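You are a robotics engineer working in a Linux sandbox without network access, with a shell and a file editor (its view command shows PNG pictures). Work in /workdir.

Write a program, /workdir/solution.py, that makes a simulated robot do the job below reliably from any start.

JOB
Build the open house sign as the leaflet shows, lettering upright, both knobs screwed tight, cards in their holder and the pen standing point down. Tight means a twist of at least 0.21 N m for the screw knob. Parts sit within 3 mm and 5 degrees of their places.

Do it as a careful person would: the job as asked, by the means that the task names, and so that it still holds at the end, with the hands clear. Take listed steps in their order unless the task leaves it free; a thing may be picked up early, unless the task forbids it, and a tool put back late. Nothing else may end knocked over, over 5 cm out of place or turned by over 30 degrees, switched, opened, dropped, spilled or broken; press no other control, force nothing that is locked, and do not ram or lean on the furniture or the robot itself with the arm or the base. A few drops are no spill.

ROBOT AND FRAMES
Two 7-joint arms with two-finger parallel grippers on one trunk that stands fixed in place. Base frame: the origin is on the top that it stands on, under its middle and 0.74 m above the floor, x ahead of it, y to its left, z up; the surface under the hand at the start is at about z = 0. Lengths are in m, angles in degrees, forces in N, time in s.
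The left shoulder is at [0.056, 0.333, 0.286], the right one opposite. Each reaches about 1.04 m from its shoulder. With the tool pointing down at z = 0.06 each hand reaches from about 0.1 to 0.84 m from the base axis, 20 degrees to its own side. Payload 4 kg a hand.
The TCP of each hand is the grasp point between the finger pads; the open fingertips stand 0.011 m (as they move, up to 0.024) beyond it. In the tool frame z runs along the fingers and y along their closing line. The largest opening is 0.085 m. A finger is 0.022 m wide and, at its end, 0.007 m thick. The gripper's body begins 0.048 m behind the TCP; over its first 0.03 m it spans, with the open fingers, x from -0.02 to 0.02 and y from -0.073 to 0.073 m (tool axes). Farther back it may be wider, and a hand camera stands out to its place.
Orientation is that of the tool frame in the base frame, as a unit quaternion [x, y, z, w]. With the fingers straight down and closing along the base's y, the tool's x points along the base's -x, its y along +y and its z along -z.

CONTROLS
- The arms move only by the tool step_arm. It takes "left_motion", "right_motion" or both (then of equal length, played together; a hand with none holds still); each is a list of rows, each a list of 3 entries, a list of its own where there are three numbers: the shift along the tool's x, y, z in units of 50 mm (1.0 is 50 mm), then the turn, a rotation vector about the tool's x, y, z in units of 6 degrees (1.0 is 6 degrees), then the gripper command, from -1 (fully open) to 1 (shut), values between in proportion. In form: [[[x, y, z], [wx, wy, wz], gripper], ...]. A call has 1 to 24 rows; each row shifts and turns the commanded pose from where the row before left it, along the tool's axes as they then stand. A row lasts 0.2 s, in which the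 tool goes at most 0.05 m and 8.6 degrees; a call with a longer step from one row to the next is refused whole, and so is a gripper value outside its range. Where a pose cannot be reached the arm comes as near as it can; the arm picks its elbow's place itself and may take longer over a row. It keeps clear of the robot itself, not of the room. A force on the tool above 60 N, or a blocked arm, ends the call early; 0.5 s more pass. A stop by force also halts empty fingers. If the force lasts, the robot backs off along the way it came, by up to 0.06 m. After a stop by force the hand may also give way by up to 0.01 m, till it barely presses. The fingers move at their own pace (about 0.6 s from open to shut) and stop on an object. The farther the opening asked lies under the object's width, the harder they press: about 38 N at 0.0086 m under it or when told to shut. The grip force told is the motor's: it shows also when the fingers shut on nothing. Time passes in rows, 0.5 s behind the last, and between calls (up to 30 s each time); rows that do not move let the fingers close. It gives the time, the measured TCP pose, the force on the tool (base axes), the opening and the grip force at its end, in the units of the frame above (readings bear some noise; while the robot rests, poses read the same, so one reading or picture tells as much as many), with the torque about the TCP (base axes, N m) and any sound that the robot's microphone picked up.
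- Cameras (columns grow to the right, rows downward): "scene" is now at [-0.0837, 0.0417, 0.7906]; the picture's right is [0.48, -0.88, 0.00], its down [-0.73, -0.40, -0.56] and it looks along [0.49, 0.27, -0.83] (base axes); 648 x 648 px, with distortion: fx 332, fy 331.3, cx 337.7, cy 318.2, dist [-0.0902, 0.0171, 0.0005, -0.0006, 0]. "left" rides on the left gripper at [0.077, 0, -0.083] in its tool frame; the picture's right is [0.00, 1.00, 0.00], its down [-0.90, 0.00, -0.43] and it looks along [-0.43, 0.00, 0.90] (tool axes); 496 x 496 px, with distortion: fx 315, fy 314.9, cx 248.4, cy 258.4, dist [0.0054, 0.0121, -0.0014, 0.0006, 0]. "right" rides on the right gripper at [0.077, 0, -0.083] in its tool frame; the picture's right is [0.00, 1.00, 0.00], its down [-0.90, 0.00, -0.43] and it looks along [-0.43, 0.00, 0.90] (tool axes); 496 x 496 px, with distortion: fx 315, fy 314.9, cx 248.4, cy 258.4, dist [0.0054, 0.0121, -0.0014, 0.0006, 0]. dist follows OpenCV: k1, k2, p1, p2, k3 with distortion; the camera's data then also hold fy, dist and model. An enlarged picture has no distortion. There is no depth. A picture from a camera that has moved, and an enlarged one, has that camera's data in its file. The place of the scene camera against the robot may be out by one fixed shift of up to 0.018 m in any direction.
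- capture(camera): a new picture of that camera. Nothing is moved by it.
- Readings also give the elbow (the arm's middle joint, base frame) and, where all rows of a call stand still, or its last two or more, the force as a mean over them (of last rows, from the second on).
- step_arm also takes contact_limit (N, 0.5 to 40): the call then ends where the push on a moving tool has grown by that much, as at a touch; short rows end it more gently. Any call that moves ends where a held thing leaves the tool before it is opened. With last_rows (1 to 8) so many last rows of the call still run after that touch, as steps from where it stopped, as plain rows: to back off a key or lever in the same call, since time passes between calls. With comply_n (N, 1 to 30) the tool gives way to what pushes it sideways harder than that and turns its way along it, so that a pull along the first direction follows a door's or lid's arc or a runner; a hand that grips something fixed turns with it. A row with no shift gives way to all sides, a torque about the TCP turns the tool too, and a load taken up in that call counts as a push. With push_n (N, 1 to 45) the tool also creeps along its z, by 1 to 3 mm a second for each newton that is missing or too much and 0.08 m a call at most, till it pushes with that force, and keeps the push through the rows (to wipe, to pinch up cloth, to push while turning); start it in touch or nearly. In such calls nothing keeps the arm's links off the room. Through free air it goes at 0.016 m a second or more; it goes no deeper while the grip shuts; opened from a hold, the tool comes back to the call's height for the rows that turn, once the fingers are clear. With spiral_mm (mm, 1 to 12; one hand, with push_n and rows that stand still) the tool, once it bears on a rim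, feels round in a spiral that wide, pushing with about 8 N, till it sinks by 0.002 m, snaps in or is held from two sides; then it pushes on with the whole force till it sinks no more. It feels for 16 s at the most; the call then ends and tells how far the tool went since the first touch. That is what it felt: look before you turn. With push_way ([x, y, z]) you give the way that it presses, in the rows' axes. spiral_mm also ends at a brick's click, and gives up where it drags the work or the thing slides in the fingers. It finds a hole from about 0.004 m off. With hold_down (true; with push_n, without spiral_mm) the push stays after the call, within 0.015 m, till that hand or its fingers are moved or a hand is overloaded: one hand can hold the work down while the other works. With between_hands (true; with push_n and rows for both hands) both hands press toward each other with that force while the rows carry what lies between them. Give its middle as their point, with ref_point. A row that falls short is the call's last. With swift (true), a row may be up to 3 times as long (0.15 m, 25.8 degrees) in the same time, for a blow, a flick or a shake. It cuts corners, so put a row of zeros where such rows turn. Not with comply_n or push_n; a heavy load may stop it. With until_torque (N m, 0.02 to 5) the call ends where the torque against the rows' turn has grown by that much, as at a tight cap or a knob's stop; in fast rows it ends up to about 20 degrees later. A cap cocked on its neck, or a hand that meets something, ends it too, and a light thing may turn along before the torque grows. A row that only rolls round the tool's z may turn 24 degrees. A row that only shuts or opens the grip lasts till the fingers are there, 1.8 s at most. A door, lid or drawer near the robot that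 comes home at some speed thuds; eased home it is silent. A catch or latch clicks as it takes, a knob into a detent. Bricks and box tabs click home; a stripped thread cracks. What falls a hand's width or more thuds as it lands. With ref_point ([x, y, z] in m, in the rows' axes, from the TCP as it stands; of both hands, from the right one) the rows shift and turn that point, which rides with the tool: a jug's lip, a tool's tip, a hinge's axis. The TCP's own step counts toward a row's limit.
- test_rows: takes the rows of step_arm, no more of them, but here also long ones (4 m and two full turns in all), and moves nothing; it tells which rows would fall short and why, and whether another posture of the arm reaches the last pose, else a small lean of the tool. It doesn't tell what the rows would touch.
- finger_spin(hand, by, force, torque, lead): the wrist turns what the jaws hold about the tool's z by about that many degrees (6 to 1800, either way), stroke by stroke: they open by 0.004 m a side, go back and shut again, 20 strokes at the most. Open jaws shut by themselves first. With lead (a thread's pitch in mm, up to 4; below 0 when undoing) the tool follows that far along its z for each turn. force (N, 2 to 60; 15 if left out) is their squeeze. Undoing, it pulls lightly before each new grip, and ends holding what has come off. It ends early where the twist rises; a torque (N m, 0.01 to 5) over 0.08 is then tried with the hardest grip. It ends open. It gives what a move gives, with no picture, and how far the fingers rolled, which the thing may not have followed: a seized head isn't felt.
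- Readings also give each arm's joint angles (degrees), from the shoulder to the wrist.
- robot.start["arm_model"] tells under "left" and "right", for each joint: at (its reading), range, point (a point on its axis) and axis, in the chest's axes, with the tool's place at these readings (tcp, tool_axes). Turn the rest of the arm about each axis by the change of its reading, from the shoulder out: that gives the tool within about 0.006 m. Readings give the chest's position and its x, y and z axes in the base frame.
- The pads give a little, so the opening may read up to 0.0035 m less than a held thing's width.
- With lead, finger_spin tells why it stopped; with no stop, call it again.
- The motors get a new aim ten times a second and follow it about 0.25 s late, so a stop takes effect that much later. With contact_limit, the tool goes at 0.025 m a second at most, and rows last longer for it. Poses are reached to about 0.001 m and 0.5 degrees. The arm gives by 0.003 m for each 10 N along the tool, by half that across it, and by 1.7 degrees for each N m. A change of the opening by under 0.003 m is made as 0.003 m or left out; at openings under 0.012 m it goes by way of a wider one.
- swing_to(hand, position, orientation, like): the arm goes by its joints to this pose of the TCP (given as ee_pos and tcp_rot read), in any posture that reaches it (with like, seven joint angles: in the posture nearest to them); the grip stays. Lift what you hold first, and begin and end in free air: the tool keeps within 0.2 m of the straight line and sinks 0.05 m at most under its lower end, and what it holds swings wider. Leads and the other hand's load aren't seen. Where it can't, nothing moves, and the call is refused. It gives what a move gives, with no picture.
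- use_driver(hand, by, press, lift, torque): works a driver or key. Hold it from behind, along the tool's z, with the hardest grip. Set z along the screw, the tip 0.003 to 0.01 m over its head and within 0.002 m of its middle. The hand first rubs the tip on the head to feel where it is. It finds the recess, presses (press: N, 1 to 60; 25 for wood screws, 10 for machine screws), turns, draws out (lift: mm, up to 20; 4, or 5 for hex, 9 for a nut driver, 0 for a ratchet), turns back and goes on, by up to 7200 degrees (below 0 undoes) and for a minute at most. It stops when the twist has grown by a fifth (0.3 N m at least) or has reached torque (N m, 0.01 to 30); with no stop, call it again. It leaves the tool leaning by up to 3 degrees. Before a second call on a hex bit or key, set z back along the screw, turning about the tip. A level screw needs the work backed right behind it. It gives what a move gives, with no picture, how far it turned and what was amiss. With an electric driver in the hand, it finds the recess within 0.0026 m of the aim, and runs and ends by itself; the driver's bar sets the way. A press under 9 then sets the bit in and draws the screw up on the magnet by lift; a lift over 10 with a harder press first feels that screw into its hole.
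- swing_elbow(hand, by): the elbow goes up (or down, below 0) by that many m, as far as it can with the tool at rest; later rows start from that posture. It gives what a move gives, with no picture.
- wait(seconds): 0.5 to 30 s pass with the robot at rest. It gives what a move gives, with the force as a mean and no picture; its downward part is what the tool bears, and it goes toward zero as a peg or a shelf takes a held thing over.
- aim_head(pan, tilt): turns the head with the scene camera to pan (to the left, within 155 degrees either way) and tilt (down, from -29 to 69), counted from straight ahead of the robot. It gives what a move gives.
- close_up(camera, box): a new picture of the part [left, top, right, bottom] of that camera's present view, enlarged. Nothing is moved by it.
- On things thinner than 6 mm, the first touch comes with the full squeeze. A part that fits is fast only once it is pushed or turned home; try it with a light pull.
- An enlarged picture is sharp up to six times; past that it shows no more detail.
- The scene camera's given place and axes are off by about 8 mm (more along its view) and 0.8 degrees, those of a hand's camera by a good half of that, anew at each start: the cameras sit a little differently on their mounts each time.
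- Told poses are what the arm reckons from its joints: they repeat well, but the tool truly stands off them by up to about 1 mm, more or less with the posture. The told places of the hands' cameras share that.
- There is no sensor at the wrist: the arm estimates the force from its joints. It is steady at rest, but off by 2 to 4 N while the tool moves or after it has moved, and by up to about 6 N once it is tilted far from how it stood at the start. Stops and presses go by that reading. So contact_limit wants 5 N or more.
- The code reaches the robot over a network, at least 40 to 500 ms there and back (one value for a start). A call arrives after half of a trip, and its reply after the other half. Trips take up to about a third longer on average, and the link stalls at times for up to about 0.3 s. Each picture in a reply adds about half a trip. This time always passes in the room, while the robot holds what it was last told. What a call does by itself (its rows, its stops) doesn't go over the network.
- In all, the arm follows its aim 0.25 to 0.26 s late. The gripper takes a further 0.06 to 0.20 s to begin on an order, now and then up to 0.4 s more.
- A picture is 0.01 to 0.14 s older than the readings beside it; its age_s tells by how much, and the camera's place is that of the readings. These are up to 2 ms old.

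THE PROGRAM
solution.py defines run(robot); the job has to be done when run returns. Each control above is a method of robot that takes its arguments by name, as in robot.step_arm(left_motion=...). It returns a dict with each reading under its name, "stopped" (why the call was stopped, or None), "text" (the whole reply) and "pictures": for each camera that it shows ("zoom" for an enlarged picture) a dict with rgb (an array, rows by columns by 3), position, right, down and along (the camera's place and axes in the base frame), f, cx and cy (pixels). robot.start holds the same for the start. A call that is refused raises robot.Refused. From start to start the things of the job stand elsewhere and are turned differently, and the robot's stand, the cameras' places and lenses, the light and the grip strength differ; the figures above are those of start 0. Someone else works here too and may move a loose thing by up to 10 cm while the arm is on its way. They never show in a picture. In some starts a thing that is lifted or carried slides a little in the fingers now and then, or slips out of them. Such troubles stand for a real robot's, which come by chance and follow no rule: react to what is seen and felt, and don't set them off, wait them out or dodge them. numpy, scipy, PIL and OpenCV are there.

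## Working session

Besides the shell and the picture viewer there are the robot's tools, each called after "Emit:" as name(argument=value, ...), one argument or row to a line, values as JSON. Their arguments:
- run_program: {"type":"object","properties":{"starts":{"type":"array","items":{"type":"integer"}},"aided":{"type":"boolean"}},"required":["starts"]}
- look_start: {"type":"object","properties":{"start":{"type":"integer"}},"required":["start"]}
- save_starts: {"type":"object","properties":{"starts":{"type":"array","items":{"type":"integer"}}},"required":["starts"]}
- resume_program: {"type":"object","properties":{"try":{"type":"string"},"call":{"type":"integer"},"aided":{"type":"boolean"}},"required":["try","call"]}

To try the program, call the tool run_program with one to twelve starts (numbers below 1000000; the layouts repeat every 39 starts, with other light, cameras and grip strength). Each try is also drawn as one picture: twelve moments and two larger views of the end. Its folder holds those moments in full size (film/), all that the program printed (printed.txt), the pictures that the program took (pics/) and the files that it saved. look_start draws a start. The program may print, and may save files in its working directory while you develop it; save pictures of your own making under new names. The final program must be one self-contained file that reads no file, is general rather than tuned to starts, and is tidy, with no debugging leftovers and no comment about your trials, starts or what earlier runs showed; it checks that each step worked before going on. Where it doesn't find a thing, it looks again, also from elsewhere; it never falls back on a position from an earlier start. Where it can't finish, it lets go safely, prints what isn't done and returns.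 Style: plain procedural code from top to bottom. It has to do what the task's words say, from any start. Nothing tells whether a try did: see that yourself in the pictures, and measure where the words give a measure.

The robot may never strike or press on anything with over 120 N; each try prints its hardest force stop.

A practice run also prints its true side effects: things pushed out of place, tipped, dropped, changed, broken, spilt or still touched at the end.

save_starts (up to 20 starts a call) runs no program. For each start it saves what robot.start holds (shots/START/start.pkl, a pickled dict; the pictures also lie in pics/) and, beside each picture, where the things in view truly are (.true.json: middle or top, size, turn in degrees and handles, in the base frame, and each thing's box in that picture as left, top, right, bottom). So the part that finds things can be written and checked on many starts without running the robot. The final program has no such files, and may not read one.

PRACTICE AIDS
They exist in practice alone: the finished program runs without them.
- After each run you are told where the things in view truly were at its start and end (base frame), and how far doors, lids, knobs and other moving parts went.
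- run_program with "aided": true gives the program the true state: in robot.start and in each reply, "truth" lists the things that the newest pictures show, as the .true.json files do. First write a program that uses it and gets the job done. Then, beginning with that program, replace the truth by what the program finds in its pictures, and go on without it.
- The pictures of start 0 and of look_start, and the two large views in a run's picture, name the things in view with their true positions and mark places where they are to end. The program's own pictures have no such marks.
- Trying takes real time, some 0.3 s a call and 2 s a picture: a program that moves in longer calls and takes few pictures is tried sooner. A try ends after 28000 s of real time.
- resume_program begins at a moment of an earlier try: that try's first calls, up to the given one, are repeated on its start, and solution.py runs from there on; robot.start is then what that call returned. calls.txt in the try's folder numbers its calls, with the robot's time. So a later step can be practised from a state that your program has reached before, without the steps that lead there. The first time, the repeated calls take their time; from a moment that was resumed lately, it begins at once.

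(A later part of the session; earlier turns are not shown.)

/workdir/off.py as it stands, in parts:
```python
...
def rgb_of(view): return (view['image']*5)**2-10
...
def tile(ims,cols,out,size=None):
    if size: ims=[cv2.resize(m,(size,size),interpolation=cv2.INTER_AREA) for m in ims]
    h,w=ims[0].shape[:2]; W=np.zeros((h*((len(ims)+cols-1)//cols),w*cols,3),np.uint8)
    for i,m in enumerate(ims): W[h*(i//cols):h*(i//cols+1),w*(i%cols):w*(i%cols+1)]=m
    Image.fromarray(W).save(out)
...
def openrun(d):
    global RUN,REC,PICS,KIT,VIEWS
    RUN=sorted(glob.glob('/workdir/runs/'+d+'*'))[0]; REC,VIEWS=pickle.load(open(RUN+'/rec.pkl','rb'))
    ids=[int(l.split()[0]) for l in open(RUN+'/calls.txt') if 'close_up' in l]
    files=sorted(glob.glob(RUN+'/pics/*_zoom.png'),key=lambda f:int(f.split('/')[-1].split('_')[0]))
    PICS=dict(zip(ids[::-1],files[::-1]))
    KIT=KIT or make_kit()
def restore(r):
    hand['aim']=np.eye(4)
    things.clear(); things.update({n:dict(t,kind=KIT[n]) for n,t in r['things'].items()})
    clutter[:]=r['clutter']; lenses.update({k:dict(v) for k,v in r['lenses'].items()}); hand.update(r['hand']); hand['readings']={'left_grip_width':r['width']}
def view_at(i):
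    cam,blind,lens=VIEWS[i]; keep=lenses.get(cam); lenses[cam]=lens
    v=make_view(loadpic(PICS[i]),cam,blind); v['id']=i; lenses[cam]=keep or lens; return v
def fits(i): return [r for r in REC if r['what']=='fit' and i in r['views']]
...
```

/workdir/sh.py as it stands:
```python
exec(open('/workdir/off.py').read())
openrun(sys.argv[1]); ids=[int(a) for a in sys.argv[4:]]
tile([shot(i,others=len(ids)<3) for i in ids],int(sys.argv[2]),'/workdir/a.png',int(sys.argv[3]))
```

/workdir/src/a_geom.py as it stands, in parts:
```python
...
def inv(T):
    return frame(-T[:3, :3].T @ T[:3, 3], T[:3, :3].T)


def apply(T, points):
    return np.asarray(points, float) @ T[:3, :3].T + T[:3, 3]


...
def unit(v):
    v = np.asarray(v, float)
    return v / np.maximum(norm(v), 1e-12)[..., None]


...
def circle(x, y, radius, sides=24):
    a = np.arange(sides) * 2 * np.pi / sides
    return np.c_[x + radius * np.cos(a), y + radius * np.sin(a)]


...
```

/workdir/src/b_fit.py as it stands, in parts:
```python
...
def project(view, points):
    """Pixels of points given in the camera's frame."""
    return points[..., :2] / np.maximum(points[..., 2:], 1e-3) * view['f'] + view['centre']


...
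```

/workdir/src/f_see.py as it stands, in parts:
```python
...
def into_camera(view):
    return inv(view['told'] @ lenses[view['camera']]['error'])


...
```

```bash
cd /workdir && ./lg 020
```

```text
400 900.2 === bring holder
406 908.4    fit holder pic 405 n 1 sh 0.41 p 0.26 (0.2127 0.0033 0.0140 y151.4 t0.7) err[ 5.7 -0.7 -0. ] T[y148 t0] 
406 908.4    fit holder pic 405 n 24 sh 0.66 p 0.21 (0.2120 0.0031 0.0146 y148.0 t8.0) err[ 5.  -0.9  0.6] T[y148 t0] 
406 908.4    fit holder pic 405 n 10 sh 0.75 p 0.18 (0.2080 0.0038 0.0144 y148.1 t1.8) err[ 1.  -0.2  0.4] T[y148 t0] 
406 908.4    fit holder pic 405 n 1 sh 0.75 p 0.18 (0.2080 0.0039 0.0144 y148.1 t2.0) err[ 1.  -0.1  0.4] T[y148 t0] 
406 908.4    fit holder pic 405 n 1 sh 0.76 p 0.19 (0.2077 0.0036 0.0140 y148.3 t0.0) err[ 0.7 -0.4  0. ] T[y148 t0] 
406 908.4 plan holder cost 8.1 tool (0.249 -0.022 0.037 lean 37 cam -32) grasp [ 0. 48. 37.] to [0.266, 0.43, 0.028] t2 0.1s
409 914.7    fit holder pic 409 n 1 sh 0.72 p 0.44 (0.2082 0.0032 0.0140 y148.2 t0.0) err[ 1.2 -0.8  0. ] T[y148 t0] 
409 914.7 plan holder cost 3.8 tool (0.249 -0.022 0.037 lean 38 cam -32) grasp [ 0. 48. 37.] to [0.266, 0.43, 0.028] t2 0.0s
412 919.2 grip 0.000 -> 0.0260 24.4
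421 933.3    fit holder pic 420 n 1 sh 0.73 p 0.29 (0.2657 0.4275 0.0619 y-90.6 t2.5) err[ 0.7 -0.5  0.9] T[y-90 t4] host 0.82
421 933.3 load moved [-2.   0.4  1.4  0.4  0.8  0.4] host shift [0.2 0.1 0. ] w 0.026
424 936.1    stop: step_arm contact F [0.8, -1.0, 3.1] w 0.026
425 938.4 lowered short 5.4 (0.264 0.480 0.070 lean 39 cam 88) F [0.4, -0.8, 3.5]
429 940.3    fit holder pic 428 n 1 sh 0.81 p 0.35 (0.2661 0.4310 0.0594 y-89.2 t2.8) err[1.1 0.  0.4] T[y-89 t3] host 0.80
429 940.3 load moved [ 0.3 -0.2 -0.8 -0.6  0.7 -0.4] host shift [0.2 0.1 0. ] w 0.026
432 942.9    stop: step_arm contact F [0.2, -0.5, 2.3] w 0.026
433 945.3 lowered short -0.3 (0.264 0.480 0.064 lean 39 cam 88) F [0.0, -0.8, 1.8]
434 946.3 grip 0.035 -> 0.0351 0.1
438 949.0    fit holder pic 437 n 1 sh 0.88 p 0.32 (0.2655 0.4305 0.0404 y-89.7 t0.1) err[ 0.5 -0.5 -0.6] T[y-90 t0] 
438 949.0 in place holder [  -0.2    0.5   -1.6   -0.2   -0.  -179.8]
438 949.0 === bring cards
447 965.1    fit cards pic 446 n 1 sh 0.82 p 0.47 (0.3408 0.1050 0.0333 y-89.9 t0.5) err[ 0.8 -0.  -0.7] T[y-90 t0] 
447 965.1    fit cards pic 446 n 12 sh 0.84 p 0.46 (0.3398 0.1049 0.0333 y90.1 t1.9) err[-0.2 -0.1 -0.7] T[y-90 t0] 
447 965.1    fit cards pic 446 n 10 sh 0.83 p 0.46 (0.3398 0.1048 0.0333 y90.1 t1.9) err[-0.2 -0.2 -0.7] T[y-90 t0] 
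447 965.1    fit cards pic 446 n 1 sh 0.83 p 0.45 (0.3398 0.1048 0.0333 y90.1 t1.9) err[-0.2 -0.2 -0.7] T[y-90 t0] 
447 965.1    fit cards pic 446 n 1 sh 0.81 p 0.46 (0.3407 0.1049 0.0335 y90.1 t0.0) err[ 0.7 -0.1 -0.5] T[y-90 t0] 
447 965.1 plan cards cost 4.8 tool (0.341 0.057 0.063 lean 45 cam -90) grasp [ 0. 48. 55.] to [0.266, 0.43, 0.031] t0 0.2s
450 971.4    fit cards pic 450 n 1 sh 0.73 p 0.51 (0.3404 0.1033 0.0335 y90.0 t0.0) err[ 0.4 -1.7 -0.5] T[y-90 t0] 
450 971.4 plan cards cost 0.4 tool (0.340 0.055 0.063 lean 45 cam -90) grasp [ 0. 48. 55.] to [0.266, 0.43, 0.031] t0 0.1s
453 976.0 grip 0.000 -> 0.0140 24.8
463 994.8    fit cards pic 462 n 1 sh 0.83 p 0.53 (0.2668 0.4290 0.0949 y-89.8 t0.2) err[ 0.8 -0.  -0.1] T[y90 t0] host 0.81
463 994.8 load moved [-1.1  0.2  1.7  0.   0.   0. ] host shift [0.2 0.1 0. ] w 0.014
466 997.4    stop: step_arm contact F [-0.4, -1.1, 3.4] w 0.014
467 1000.8 lowered short 0.1 (0.265 0.480 0.086 lean 45 cam 90) F [-0.4, -1.3, 3.2]
468 1001.8 grip 0.023 -> 0.0232 0.1
472 1004.4    fit cards pic 471 n 1 sh 0.81 p 0.60 (0.2667 0.4300 0.0558 y-89.9 t0.5) err[ 0.7 -0.  -1.2] T[y90 t0] 
472 1004.4    fit cards pic 471 n 1 sh 0.51 p 0.55 (0.2665 0.4312 0.0595 y-89.7 t0.0) err[0.5 1.2 2.5] T[y90 t0] 
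472 1004.4 in place cards [   1.1   -0.8   -0.7   -0.    -0.8 -180. ]
472 1004.4 === bring pen
481 1018.6    fit pen pic 480 n 1 sh 0.76 p 0.89 (0.4253 0.1550 0.0725 y88.4 t0.2) err[0.3 0.  0.5] T[y-90 t0] 
481 1018.6    fit pen pic 480 n 4 sh 0.78 p 0.89 (0.4256 0.1549 0.0724 y92.6 t0.1) err[ 0.6 -0.1  0.4] T[y-90 t0] 
481 1018.6    fit pen pic 480 n 10 sh 0.78 p 0.89 (0.4256 0.1549 0.0725 y90.3 t0.2) err[ 0.6 -0.1  0.5] T[y-90 t0] 
481 1018.6    fit pen pic 480 n 1 sh 0.78 p 0.89 (0.4256 0.1549 0.0727 y92.8 t0.2) err[ 0.6 -0.1  0.7] T[y-90 t0] 
481 1018.6    fit pen pic 480 n 1 sh 0.77 p 0.89 (0.4254 0.1550 0.0720 y92.3 t0.0) err[0.4 0.  0. ] T[y-90 t0] 
481 1018.6 plan pen cost 2.4 tool (0.426 0.146 0.129 lean 38 cam -88) grasp [  0.    8.5 121.1] to [0.266, 0.315, 0.008] t0 0.1s
484 1023.7    fit pen pic 484 n 1 sh 0.73 p 0.81 (0.4253 0.1548 0.0720 y92.3 t0.0) err[ 0.3 -0.2  0. ] T[y-90 t0] 
484 1023.7 plan pen cost -2.1 tool (0.426 0.146 0.129 lean 38 cam -88) grasp [  0.    8.5 121.1] to [0.266, 0.315, 0.008] t0 0.1s
487 1029.0 grip 0.000 -> 0.0108 24.6
494 1037.1    fit pen pic 493 n 1 sh 0.68 p 0.89 (0.2654 0.3141 0.1122 y75.3 t0.6) err[0.4 0.1 0.2] T[y-107 t0] host 0.78
494 1037.1    fit pen pic 493 n 46 sh 0.70 p 0.90 (0.2650 0.3135 0.1115 y75.3 t0.6) err[-0.  -0.5 -0.5] T[y-107 t0] 
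494 1037.1    fit pen pic 493 n 1 sh 0.68 p 0.90 (0.2651 0.3143 0.1114 y75.3 t0.4) err[ 0.1  0.3 -0.6] T[y-107 t0] host 0.78
494 1037.1 load moved [ 0.6 -0.1 -1.1 -0.4 -0.5  0.3] host shift [-0.5  0.7  0. ] w 0.0108
497 1041.5    stop: step_arm contact F [0.1, 0.4, 0.0] w 0.0108
498 1044.4 lowered short 8.2 (0.263 0.308 0.137 lean 37 cam -104) F [0.2, 0.2, 0.0]
502 1046.4    fit pen pic 501 n 1 sh 0.70 p 0.91 (0.2652 0.3153 0.1090 y75.1 t0.8) err[ 0.2 -0.7 -1. ] T[y-107 t1] host 0.78
502 1046.4    fit pen pic 501 n 46 sh 0.72 p 0.92 (0.2651 0.3148 0.1097 y75.1 t0.9) err[ 0.1 -1.2 -0.3] T[y-107 t1] 
502 1046.4    fit pen pic 501 n 1 sh 0.71 p 0.92 (0.2651 0.3152 0.1096 y75.1 t0.9) err[ 0.1 -0.8 -0.4] T[y-107 t1] host 0.79
502 1046.4 load moved [-0.1  0.4  0.9  0.2  0.8 -0.1] host shift [-0.3  0.2  0. ] w 0.0108
505 1050.5    stop: step_arm contact F [1.4, 0.8, 1.5] w 0.0108
506 1053.4 lowered short 7.3 (0.264 0.307 0.137 lean 37 cam -105) F [1.4, 0.6, 1.0]
510 1055.6    fit pen pic 509 n 1 sh 0.70 p 0.89 (0.2656 0.3144 0.1099 y74.7 t0.1) err[-0.4 -0.6 -1.1] T[y-108 t1] host 0.78
510 1055.6 load moved [ 0.7 -0.  -0.6 -0.  -0.5  0. ] host shift [-0.5  0.2  0. ] w 0.0108
513 1058.2    stop: step_arm contact F [1.5, 0.7, 2.0] w 0.0108
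514 1061.2 lowered short 7.9 (0.264 0.309 0.137 lean 37 cam -105) F [1.5, 0.8, 1.2]
518 1063.4    fit pen pic 517 n 1 sh 0.69 p 0.91 (0.2651 0.3160 0.1096 y75.2 t0.9) err[ 0.1 -0.  -0.4] T[y-107 t1] host 0.78
518 1063.4    fit pen pic 517 n 46 sh 0.71 p 0.92 (0.2650 0.3156 0.1100 y75.2 t1.6) err[-0.  -0.4  0. ] T[y-107 t1] 
518 1063.4    fit pen pic 517 n 1 sh 0.69 p 0.91 (0.2650 0.3160 0.1100 y75.2 t1.2) err[ 0. -0.  0.] T[y-107 t1] host 0.78
518 1063.4 load moved [-0.8  0.1  0.3  0.1  0.9 -0.1] host shift [-0.5  0.2  0. ] w 0.0108
521 1067.4    stop: step_arm contact F [0.6, 2.3, 0.3] w 0.0108
522 1070.3 lowered short 7.7 (0.264 0.306 0.137 lean 38 cam -105) F [-0.1, 3.0, 0.6]
526 1072.5    fit pen pic 525 n 1 sh 0.57 p 0.88 (0.2668 0.3157 0.1096 y75.2 t0.2) err[ 0.8  0.7 -0.4] T[y-107 t0] host 0.79
526 1072.5    fit pen pic 525 n 46 sh 0.68 p 0.89 (0.2657 0.3139 0.1098 y75.2 t0.2) err[-0.3 -1.1 -0.2] T[y-107 t0] 
526 1072.5    fit pen pic 525 n 1 sh 0.65 p 0.89 (0.2657 0.3142 0.1098 y75.2 t0.6) err[-0.3 -0.8 -0.2] T[y-107 t0] host 0.79
526 1072.5 load moved [-0.8 -0.3  0.9  0.1 -0.  -0. ] host shift [-0.7  0.3  0. ] w 0.0108
529 1076.5    stop: step_arm contact F [-0.4, 0.6, 1.4] w 0.0108
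530 1079.4 lowered short 7.6 (0.264 0.307 0.137 lean 38 cam -105) F [-1.6, 1.8, 0.7]
534 1081.7    fit pen pic 533 n 1 sh 0.55 p 0.90 (0.2666 0.3147 0.1097 y74.7 t0.5) err[ 0.6  0.7 -0.3] T[y-108 t0] host 0.78
534 1081.7    fit pen pic 533 n 46 sh 0.63 p 0.90 (0.2663 0.3139 0.1097 y74.7 t0.8) err[ 0.3 -0.1 -0.3] T[y-108 t0] 
534 1081.7    fit pen pic 533 n 1 sh 0.68 p 0.89 (0.2662 0.3140 0.1098 y74.7 t0.3) err[ 0.2 -0.  -0.2] T[y-108 t0] host 0.79
534 1081.7 load moved [ 0.4 -0.4 -1.  -0.5  0.   0.4] host shift [-0.4  0.2  0. ] w 0.0108
537 1085.8    stop: step_arm contact F [0.8, 2.1, -1.0] w 0.0108
538 1088.7 lowered short 8.1 (0.262 0.308 0.137 lean 38 cam -104) F [0.8, 2.2, -1.1]
539 1089.6 TROUBLE in put : the pen does not go in
541 1092.9 PRINT the pen does not go in; trying again
547 1099.8    fit pen pic 546 n 1 sh 0.69 p 0.77 (0.4267 0.1554 0.1089 y77.3 t0.9) err[-0.3 -0.6 -0.1] T[y-113 t1] 
547 1099.8    fit pen pic 546 n 46 sh 0.69 p 0.76 (0.4267 0.1554 0.1085 y77.3 t0.8) err[-0.3 -0.6 -0.5] T[y-113 t1] 
547 1099.8    fit pen pic 546 n 1 sh 0.70 p 0.77 (0.4267 0.1553 0.1088 y77.3 t1.0) err[-0.3 -0.7 -0.2] T[y-113 t1] 
547 1099.8 load moved [ 0.4  0.5 -0.5  0.7 -0.2 -0.5] host shift [0. 0. 0.] w 0.0108
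550 1105.8 lowered short -0.0 (0.424 0.148 0.128 lean 38 cam -103) F [0.5, 2.5, 5.5]
551 1107.2 grip 0.020 -> 0.0196 0.0
555 1109.6    fit pen pic 554 n 1 sh 0.80 p 0.89 (0.4256 0.1550 0.0721 y77.9 t0.2) err[0.6 0.  0.1] T[y-113 t0] 
555 1109.6    fit pen pic 554 n 1 sh 0.81 p 0.91 (0.4257 0.1551 0.0720 y79.9 t0.0) err[ 0.7  0.1 -0. ] T[y-113 t0] 
555 1109.6 NOT IN PLACE pen [ 159.6 -160.1    0.    -0.     0.   -10.2]
555 1109.6 plan pen cost 2.6 tool (0.425 0.150 0.107 lean 52 cam -100) grasp [ 0.   4.8 98.7] to [0.266, 0.315, 0.008] t0 0.1s
558 1112.2    fit pen pic 558 n 1 sh 0.82 p 0.86 (0.4259 0.1570 0.0720 y79.9 t0.0) err[ 0.9  2.  -0. ] T[y-113 t0] 
558 1112.2 plan pen cost -1.5 tool (0.425 0.152 0.107 lean 52 cam -100) grasp [ 0.   4.8 98.7] to [0.266, 0.315, 0.008] t0 0.1s
561 1118.3 grip 0.000 -> 0.0104 24.3
568 1126.4    fit pen pic 567 n 1 sh 0.72 p 0.89 (0.2670 0.3149 0.1121 y75.3 t0.5) err[1.  1.9 1.1] T[y-118 t0] host 0.75
568 1126.4 load moved [ 0.4  0.1 -0.7  0.1 -0.3 -0.2] host shift [-0.3  0.1  0. ] w 0.0104
571 1129.1    stop: step_arm contact F [0.7, 3.4, 2.3] w 0.0104
572 1132.0 lowered short 8.8 (0.265 0.312 0.115 lean 53 cam -105) F [0.0, 3.1, 2.6]
576 1134.0    fit pen pic 575 n 1 sh 0.72 p 0.87 (0.2661 0.3144 0.1097 y75.1 t0.5) err[1.1 1.4 0.7] T[y-118 t0] host 0.74
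576 1134.0 load moved [ 0.  -0.  -0.2 -0.1  0.3  0.1] host shift [-0.4  0.1  0. ] w 0.0104
579 1136.5    stop: step_arm contact F [-0.3, 2.6, 1.4] w 0.0104
580 1139.4 lowered short 8.8 (0.264 0.312 0.115 lean 52 cam -105) F [0.6, 4.3, 0.9]
584 1141.4    fit pen pic 583 n 1 sh 0.72 p 0.89 (0.2654 0.3146 0.1099 y75.1 t0.6) err[0.4 1.6 0.9] T[y-118 t0] host 0.73
584 1141.4 load moved [-0.1  0.  -0.   0.   0.1 -0. ] host shift [-0.3 -0.   0. ] w 0.0104
587 1144.0    stop: step_arm contact F [0.6, 0.7, 2.3] w 0.0104
588 1146.8 lowered short 9.0 (0.265 0.311 0.115 lean 52 cam -105) F [-1.0, 1.8, 1.8]
592 1149.0    fit pen pic 591 n 1 sh 0.73 p 0.87 (0.2669 0.3168 0.1095 y74.6 t0.7) err[0.9 2.8 0.5] T[y-119 t1] host 0.73
592 1149.0 load moved [-0.6  0.   0.5  0.1 -0.7 -0.1] host shift [-0.4  0.2  0. ] w 0.0104
595 1151.5    stop: step_arm contact F [1.1, 3.4, 0.6] w 0.0104
596 1154.4 lowered short 9.2 (0.264 0.311 0.115 lean 52 cam -105) F [1.1, 5.3, 1.5]
600 1156.5    fit pen pic 599 n 1 sh 0.70 p 0.89 (0.2652 0.3134 0.1096 y75.2 t0.6) err[0.2 1.4 0.6] T[y-118 t1] host 0.75
600 1156.5    fit pen pic 599 n 46 sh 0.69 p 0.90 (0.2644 0.3108 0.1052 y75.2 t0.6) err[-0.6 -1.2 -3.8] T[y-118 t1] 
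600 1156.5    fit pen pic 599 n 1 sh 0.70 p 0.90 (0.2645 0.3108 0.1053 y75.2 t0.7) err[-0.5 -1.2 -3.7] T[y-118 t1] host 0.75
600 1156.5 load moved [ 0.6 -0.  -0.6 -0.1  0.6  0.1] host shift [-0.5 -0.3  0. ] w 0.0104
603 1159.9    stop: step_arm contact F [-0.7, 3.3, 2.6] w 0.0104
604 1162.7 lowered short 8.9 (0.265 0.311 0.115 lean 52 cam -105) F [-1.9, 4.3, 1.8]
608 1164.8    fit pen pic 607 n 1 sh 0.71 p 0.89 (0.2668 0.3144 0.1097 y75.1 t0.3) err[0.8 1.4 0.7] T[y-118 t1] host 0.73
608 1164.8 load moved [-0.5 -0.   0.3 -0.  -0.4  0. ] host shift [-0.5 -0.4  0. ] w 0.0104
611 1167.3    stop: step_arm contact F [1.2, 2.3, 2.2] w 0.0104
612 1170.2 lowered short 9.4 (0.264 0.310 0.116 lean 53 cam -104) F [0.3, 3.6, 1.2]
613 1171.2 TROUBLE in put : the pen does not go in
615 1174.4 PRINT the pen does not go in; trying again
621 1181.0    fit pen pic 620 n 1 sh 0.66 p 0.77 (0.4255 0.1544 0.1080 y76.9 t0.3) err[0.5 0.4 1. ] T[y-116 t1] 
621 1181.0    fit pen pic 620 n 46 sh 0.67 p 0.79 (0.4255 0.1543 0.1079 y76.9 t0.2) err[0.5 0.3 0.9] T[y-116 t1] 
621 1181.0    fit pen pic 620 n 1 sh 0.68 p 0.79 (0.4254 0.1541 0.1077 y76.9 t0.2) err[0.4 0.1 0.7] T[y-116 t1] 
621 1181.0 load moved [ 0.6  0.1 -0.5  0.   0.3 -0.1] host shift [0. 0. 0.] w 0.0104
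624 1184.9    stop: step_arm contact F [0.1, 1.0, 1.2] w 0.0104
625 1187.9 lowered short 1.1 (0.425 0.151 0.107 lean 52 cam -103) F [0.1, 1.3, 0.9]
626 1188.9 grip 0.020 -> 0.0200 0.0
630 1191.5    fit pen pic 629 n 1 sh 0.79 p 0.90 (0.4255 0.1537 0.0732 y77.4 t1.4) err[ 0.5 -0.3  1.2] T[y-116 t2] 
630 1191.5    fit pen pic 629 n 1 sh 0.72 p 0.87 (0.4259 0.1543 0.0720 y79.5 t0.0) err[ 0.9  0.3 -0. ] T[y-116 t2] 
630 1191.5 NOT IN PLACE pen [ 159.8 -161.     0.     0.    -0.   -10.6]
630 1191.5 plan pen cost 3.6 tool (0.424 0.146 0.129 lean 38 cam -101) grasp [  0.    8.5 121.1] to [0.266, 0.315, 0.008] t0 0.1s
633 1194.5    fit pen pic 633 n 1 sh 0.81 p 0.84 (0.4260 0.1560 0.0720 y79.5 t0.0) err[ 1.  2. -0.] T[y-116 t2] 
633 1194.5 plan pen cost -0.5 tool (0.424 0.148 0.129 lean 38 cam -100) grasp [  0.    8.5 121.1] to [0.266, 0.315, 0.008] t0 0.1s
636 1199.8 grip 0.000 -> 0.0108 24.7
643 1208.0    fit pen pic 642 n 1 sh 0.64 p 0.89 (0.2641 0.3137 0.1118 y75.3 t0.2) err[ 0.1  1.7 -0.2] T[y-121 t2] host 0.79
643 1208.0    fit pen pic 642 n 46 sh 0.69 p 0.90 (0.2636 0.3112 0.1086 y75.3 t1.5) err[-0.4 -0.8 -3.4] T[y-121 t2] 
643 1208.0    fit pen pic 642 n 1 sh 0.70 p 0.89 (0.2637 0.3117 0.1083 y75.3 t1.5) err[-0.3 -0.3 -3.7] T[y-121 t2] host 0.79
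643 1208.0 load moved [ 1.3  0.3 -0.2 -0.   0.1  0. ] host shift [-0.4  0.2  0. ] w 0.0104
646 1211.9    stop: step_arm contact F [0.6, 1.1, 1.1] w 0.0104
647 1214.8 lowered short 7.4 (0.263 0.308 0.137 lean 38 cam -105) F [0.4, 1.0, 0.5]
651 1217.0    fit pen pic 650 n 1 sh 0.64 p 0.88 (0.2651 0.3161 0.1098 y75.3 t0.3) err[ 0.1  3.1 -0.2] T[y-121 t1] host 0.79
651 1217.0    fit pen pic 650 n 46 sh 0.71 p 0.91 (0.2643 0.3126 0.1069 y75.3 t0.9) err[-0.7 -0.4 -3.1] T[y-121 t1] 
651 1217.0    fit pen pic 650 n 1 sh 0.70 p 0.89 (0.2645 0.3136 0.1067 y75.3 t1.0) err[-0.5  0.6 -3.3] T[y-121 t1] host 0.79
651 1217.0 load moved [-0.7  0.3  0.6  0.2  0.3 -0.1] host shift [-0.3  0.5  0. ] w 0.0104
654 1221.0    stop: step_arm contact F [-0.2, 0.8, 1.3] w 0.0104
655 1223.9 lowered short 7.4 (0.264 0.307 0.137 lean 38 cam -105) F [-1.2, 0.6, 0.5]
659 1226.2    fit pen pic 658 n 1 sh 0.69 p 0.87 (0.2659 0.3136 0.1098 y74.8 t0.5) err[ 0.9  0.6 -0.2] T[y-121 t2] host 0.78
659 1226.2    fit pen pic 658 n 46 sh 0.72 p 0.89 (0.2654 0.3120 0.1068 y74.8 t1.8) err[ 0.4 -1.  -3.2] T[y-121 t2] 
659 1226.2    fit pen pic 658 n 1 sh 0.72 p 0.88 (0.2653 0.3120 0.1071 y74.8 t2.8) err[ 0.3 -1.  -2.9] T[y-121 t2] host 0.78
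659 1226.2 load moved [ 1.7 -0.6 -1.6 -0.3 -0.4  0.3] host shift [-0.3  0.1  0. ] w 0.0108
662 1230.2    stop: step_arm contact F [-0.5, 0.3, 1.9] w 0.0108
663 1233.1 lowered short 7.8 (0.264 0.310 0.137 lean 38 cam -104) F [-0.7, 0.4, 1.2]
667 1235.3    fit pen pic 666 n 1 sh 0.54 p 0.84 (0.2672 0.3182 0.1097 y75.3 t1.6) err[ 1.2  4.2 -0.3] T[y-121 t0] host 0.79
667 1235.3    fit pen pic 666 n 46 sh 0.73 p 0.85 (0.2656 0.3132 0.1065 y75.3 t0.4) err[-0.4 -0.8 -3.5] T[y-121 t0] 
667 1235.3    fit pen pic 666 n 1 sh 0.73 p 0.85 (0.2656 0.3134 0.1060 y75.3 t1.2) err[-0.4 -0.6 -4. ] T[y-121 t0] host 0.79
667 1235.3 load moved [ 5.1  0.1  0.7 -0.1 -1.   0.1] host shift [-0.4  0.2  0. ] w 0.0108
670 1239.5    stop: step_arm contact F [-0.9, 1.6, 2.1] w 0.0108
671 1242.6 lowered short 4.0 (0.265 0.312 0.137 lean 37 cam -105) F [-1.7, 2.6, 1.1]
672 1243.5 grip 0.020 -> 0.0196 0.1
676 1246.0    fit pen pic 675 n 1 sh 0.69 p 0.96 (0.2655 0.3137 0.0764 y74.7 t0.1) err[-0.5 -0.3 -3.6] T[y-121 t0] 
676 1246.0    fit pen pic 675 n 4 sh 0.73 p 0.92 (0.2654 0.3136 0.0977 y92.8 t0.2) err[-0.6 -0.4 17.7] T[y-121 t0] 
676 1246.0    fit pen pic 675 n 10 sh 0.74 p 0.92 (0.2654 0.3136 0.0975 y92.3 t0.2) err[-0.6 -0.4 17.5] T[y-121 t0] 
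676 1246.0    fit pen pic 675 n 1 sh 0.74 p 0.92 (0.2654 0.3136 0.0976 y91.9 t0.2) err[-0.6 -0.4 17.6] T[y-121 t0] 
676 1246.0 NOT IN PLACE pen [ -0.2  -1.2   4.4   0.1  -0.1 -15.4]
676 1246.0 plan pen cost 4.6 tool (0.264 0.309 0.111 lean 53 cam -105) grasp [ 0.   4.8 98.7] to [0.266, 0.315, 0.008] t0 0.0s
682 1252.9    fit pen pic 682 n 1 sh 0.67 p 0.96 (0.2654 0.3139 0.0764 y74.7 t0.1) err[-0.6 -0.1 -3.6] T[y-121 t0] 
682 1252.9 plan pen cost 0.5 tool (0.264 0.309 0.111 lean 53 cam -105) grasp [ 0.   4.8 98.7] to [0.266, 0.315, 0.008] t0 0.0s
685 1258.9 grip 0.000 -> 0.0104 24.8
692 1264.3    fit pen pic 691 n 1 sh 0.65 p 0.89 (0.2661 0.3153 0.1114 y75.2 t0.0) err[ 0.1 -0.7 -4.6] T[y-121 t0] host 0.74
692 1264.3    fit pen pic 691 n 46 sh 0.74 p 0.89 (0.2666 0.3175 0.1163 y75.2 t0.6) err[0.6 1.5 0.3] T[y-121 t0] 
692 1264.3    fit pen pic 691 n 1 sh 0.73 p 0.89 (0.2665 0.3172 0.1163 y75.2 t0.8) err[0.5 1.2 0.3] T[y-121 t0] host 0.74
692 1264.3 load moved [ 0.3 -0.2 -0.3 -0.1  0.1  0.1] host shift [-0.3 -0.3  0. ] w 0.0104
695 1267.8    stop: step_arm contact F [-0.1, 1.7, 2.3] w 0.0104
696 1270.9 lowered short 4.2 (0.264 0.311 0.111 lean 53 cam -105) F [0.0, 1.7, 2.1]
697 1271.8 grip 0.020 -> 0.0204 0.0
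701 1274.5    fit pen pic 700 n 1 sh 0.71 p 0.95 (0.2654 0.3147 0.0770 y75.2 t0.3) err[-0.6 -0.3 -3. ] T[y-121 t0] 
701 1274.5 NOT IN PLACE pen [ -0.2   0.    5.    0.3  -0.1 -14.9]
701 1274.5 plan pen cost 5.4 tool (0.263 0.306 0.134 lean 38 cam 75) grasp [  0.    8.5 121.1] to [0.266, 0.315, 0.008] t0 0.0s
707 1284.9    fit pen pic 707 n 1 sh 0.51 p 0.60 (0.2656 0.3149 0.0770 y75.2 t0.3) err[-0.4 -0.1 -3. ] T[y-121 t0] 
707 1284.9 plan pen cost 0.6 tool (0.263 0.306 0.134 lean 38 cam 75) grasp [  0.    8.5 121.1] to [0.266, 0.315, 0.008] t0 0.0s
710 1289.9 grip 0.000 -> 0.0108 25.0
718 1296.5    fit pen pic 717 n 1 sh 0.55 p 0.56 (0.2665 0.3156 0.1117 y75.1 t0.2) err[ 0.5 -0.4 -3.3] T[y-121 t0] host 0.80
718 1296.5    fit pen pic 717 n 46 sh 0.63 p 0.60 (0.2664 0.3154 0.1125 y75.1 t0.9) err[ 0.4 -0.6 -2.5] T[y-121 t0] 
718 1296.5    fit pen pic 717 n 1 sh 0.59 p 0.61 (0.2664 0.3157 0.1125 y75.1 t0.7) err[ 0.4 -0.3 -2.5] T[y-121 t0] host 0.80
718 1296.5 load moved [-0.   0.2  0.4  0.1  0.   0.1] host shift [-0.   0.3  0. ] w 0.0108
721 1300.6    stop: step_arm contact F [0.6, 1.5, 0.7] w 0.0108
722 1303.6 lowered short 5.3 (0.263 0.307 0.135 lean 37 cam 75) F [0.4, 1.7, -0.1]
723 1304.6 grip 0.020 -> 0.0196 0.1
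727 1307.0    fit pen pic 726 n 1 sh 0.88 p 0.80 (0.2660 0.3147 0.0838 y75.1 t0.4) err[ 1.  -0.3  3.8] T[y-121 t0] 
727 1307.0 NOT IN PLACE pen [  0.7  -0.3  11.8   0.1  -0.4 -15. ]
727 1307.0 plan pen cost 5.7 tool (0.263 0.306 0.141 lean 38 cam 75) grasp [  0.    8.5 121.1] to [0.266, 0.315, 0.008] t0 0.1s
732 1311.3    fit pen pic 732 n 1 sh 0.88 p 0.70 (0.2663 0.3146 0.0838 y75.1 t0.4) err[ 1.3 -0.4  3.8] T[y-121 t0] 
732 1311.3 plan pen cost 1.7 tool (0.264 0.306 0.141 lean 38 cam 75) grasp [  0.    8.5 121.1] to [0.266, 0.315, 0.008] t0 0.0s
735 1316.5 grip 0.000 -> 0.0108 24.8
742 1321.3    fit pen pic 741 n 1 sh 0.81 p 0.62 (0.2669 0.3148 0.1117 y74.8 t0.5) err[0.9 0.8 3.7] T[y-121 t0] host 0.78
742 1321.3 load moved [0.1 0.4 0.1 0.2 0.5 0.1] host shift [-0.   0.3  0. ] w 0.0108
745 1324.2    stop: step_arm contact F [1.0, 0.3, 0.1] w 0.0104
746 1327.0 lowered short 10.4 (0.263 0.307 0.139 lean 37 cam 76) F [0.1, 1.2, -0.7]
750 1329.0    fit pen pic 749 n 1 sh 0.79 p 0.68 (0.2665 0.3146 0.1095 y75.1 t0.6) err[0.5 0.6 2.5] T[y-120 t1] host 0.80
750 1329.0 load moved [ 0.4 -0.2 -0.3 -0.1 -0.4 -0.1] host shift [0.  0.1 0. ] w 0.0104
753 1331.6    stop: step_arm contact F [0.5, 0.3, 2.0] w 0.0104
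754 1334.4 lowered short 10.6 (0.263 0.306 0.139 lean 37 cam 75) F [0.0, 1.0, 1.6]
758 1336.4    fit pen pic 757 n 1 sh 0.79 p 0.63 (0.2671 0.3150 0.1103 y74.8 t0.3) err[1.1 0.  3.3] T[y-120 t0] host 0.79
758 1336.4 load moved [ 0.3  0.2 -0.5  0.   0.4  0. ] host shift [-0.1  0.1  0. ] w 0.0104
761 1339.0    stop: step_arm contact F [-0.2, 0.6, 0.9] w 0.0104
762 1341.8 lowered short 11.4 (0.263 0.308 0.139 lean 37 cam 75) F [-0.2, 0.6, 0.7]
766 1343.8    fit pen pic 765 n 1 sh 0.78 p 0.64 (0.2655 0.3156 0.1090 y74.8 t0.6) err[0.5 0.6 3. ] T[y-120 t1] host 0.80
766 1343.8 load moved [-0.1 -0.1  0.1 -0.  -0.4 -0. ] host shift [-0.2  0.4  0. ] w 0.0104
769 1346.3    stop: step_arm contact F [0.9, 3.0, 0.9] w 0.0104
770 1349.1 lowered short 11.3 (0.264 0.306 0.139 lean 37 cam 76) F [-0.1, 4.1, 0.3]
774 1351.2    fit pen pic 773 n 1 sh 0.79 p 0.65 (0.2664 0.3139 0.1099 y75.3 t0.4) err[ 0.4 -0.1  2.9] T[y-119 t0] host 0.79
774 1351.2 load moved [-0.   0.1 -0.2  0.   0.5  0. ] host shift [-0.   0.1  0. ] w 0.0104
777 1353.7    stop: step_arm contact F [0.5, 0.4, 1.5] w 0.0104
778 1356.4 lowered short 11.4 (0.264 0.307 0.139 lean 37 cam 75) F [0.3, 0.6, 1.1]
782 1358.5    fit pen pic 781 n 1 sh 0.80 p 0.65 (0.2664 0.3147 0.1092 y74.9 t0.1) err[0.4 0.7 3.2] T[y-120 t0] host 0.79
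782 1358.5 load moved [-0.2 -0.1  0.3 -0.  -0.   0. ] host shift [0.  0.3 0. ] w 0.0104
785 1361.0    stop: step_arm contact F [0.1, -0.6, -0.1] w 0.0104
786 1363.8 lowered short 11.3 (0.263 0.307 0.140 lean 37 cam 75) F [0.2, -0.5, -0.4]
787 1365.0 TROUBLE in put : the pen does not go in
789 1368.2 PRINT the pen does not go in; trying again
795 1375.0    fit pen pic 794 n 1 sh 0.83 p 0.73 (0.4263 0.1546 0.1083 y77.2 t0.3) err[ 0.3 -0.4  3.3] T[y-118 t0] 
795 1375.0 load moved [ 0.4 -0.  -0.6 -0.  -0.3 -0. ] host shift [0. 0. 0.] w 0.0104
798 1377.7    stop: step_arm contact F [0.2, 0.5, 1.5] w 0.0104
799 1380.7 lowered short 3.8 (0.424 0.147 0.132 lean 37 cam 77) F [0.3, 0.5, 1.3]
800 1381.6 grip 0.020 -> 0.0196 0.1
804 1384.1    fit pen pic 803 n 1 sh 0.86 p 0.69 (0.4266 0.1551 0.0759 y77.5 t0.6) err[1.6 0.1 3.9] T[y-118 t0] 
804 1384.1    fit pen pic 803 n 1 sh 0.80 p 0.77 (0.4259 0.1549 0.0720 y77.5 t0.0) err[ 0.9 -0.1  0. ] T[y-118 t0] 
804 1384.1 NOT IN PLACE pen [ 159.9 -160.3    0.    -0.    -0.   -12.6]
804 1384.1 TROUBLE in bring : the pen is not in its place
804 1384.1 STOPPED the pen is not in its place
805 1392.5 END cpu 41 pics 90
```

```bash
cd /workdir && python sh.py 020 3 440 480 493 494 675 726 727
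```

```text
(no output)
```

View /workdir/a.png

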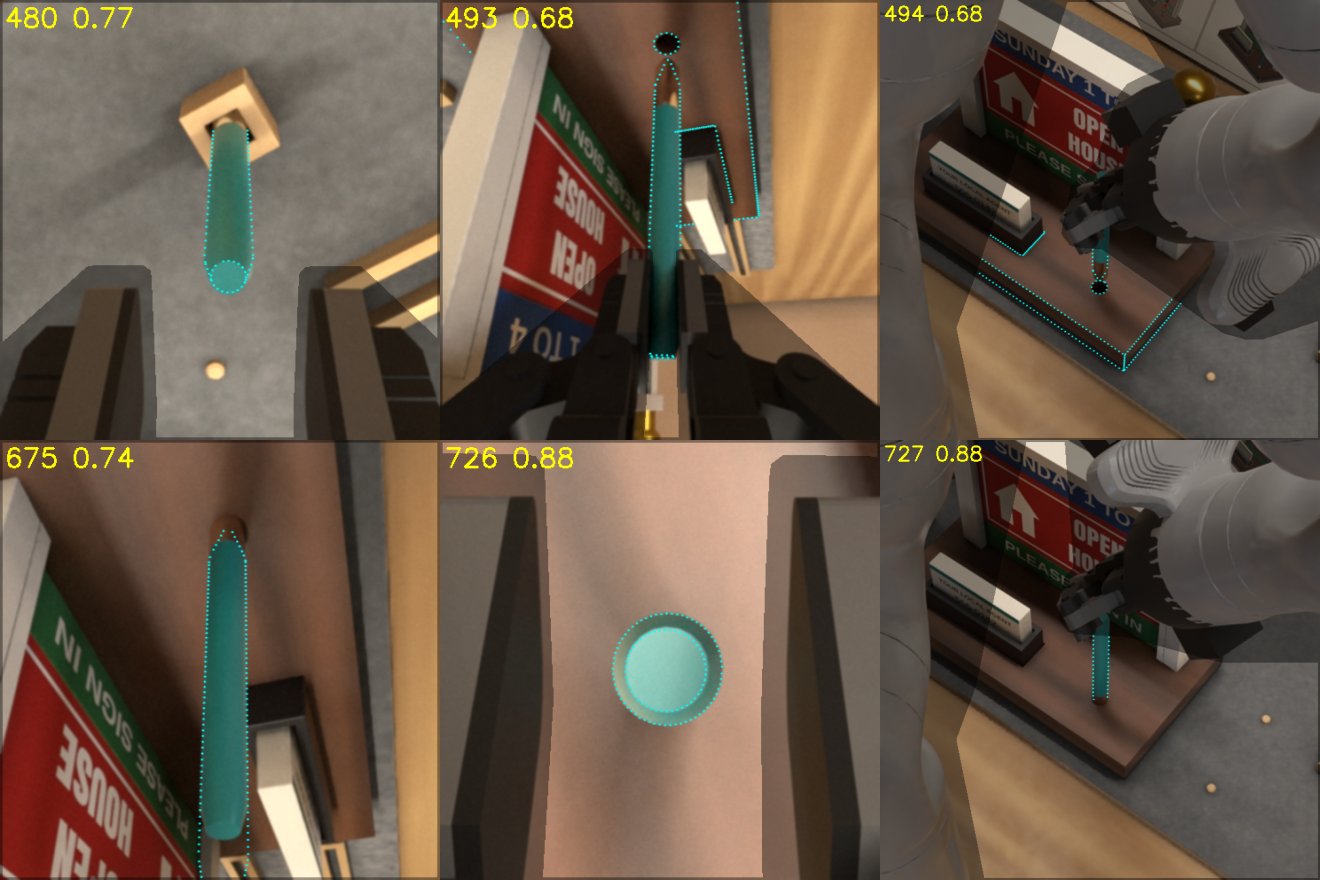

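```bash
cd /workdir && cat > t1.py <<'E'
exec(open('off.py').read())
openrun('020')
ims=[]
for pid in (493,494,554,555):
    r=fits(pid)[0]; restore(r); v=view_at(pid); pose=r['result']['pose']
    M=into_camera(v)@pose
    rgb=rgb_of(v); rgb=np.clip(rgb*(255/np.percentile(rgb,97)),0,255).astype(np.uint8)
    for zc in ((0.018,) if pid<500 else (0.03,0.118)):
        c=project(v,apply(M,[[0,0,zc]]))[0]; s=v['f']/apply(M,[[0,0,zc]])[0,2]; h=0.02*s; k=400/(2*h)
        A=np.array([[k,0,200-k*c[0]],[0,k,200-k*c[1]]]); im=cv2.warpAffine(rgb,A,(400,400),flags=cv2.INTER_CUBIC)
        eye=inv(M)[:3,3]; side=unit(np.cross(eye,Z))
        for z in np.arange(0,0.131,0.004):
            for rr in (-0.0075,0.0075,0):
                u=project(v,apply(M,[rr*side+z*Z]))[0]@A[:,:2].T+A[:,2]
                cv2.circle(im,(int(u[0]),int(u[1])),2,(255,255,0),-1)
                if rr>0: cv2.putText(im,'%d'%round(z*1e3),(int(u[0])+6,int(u[1])+4),0,0.4,(255,255,255),1)
        ims.append(im)
tile(ims,3,'a.png')
E
python t1.py
```

```text
(no output)
```

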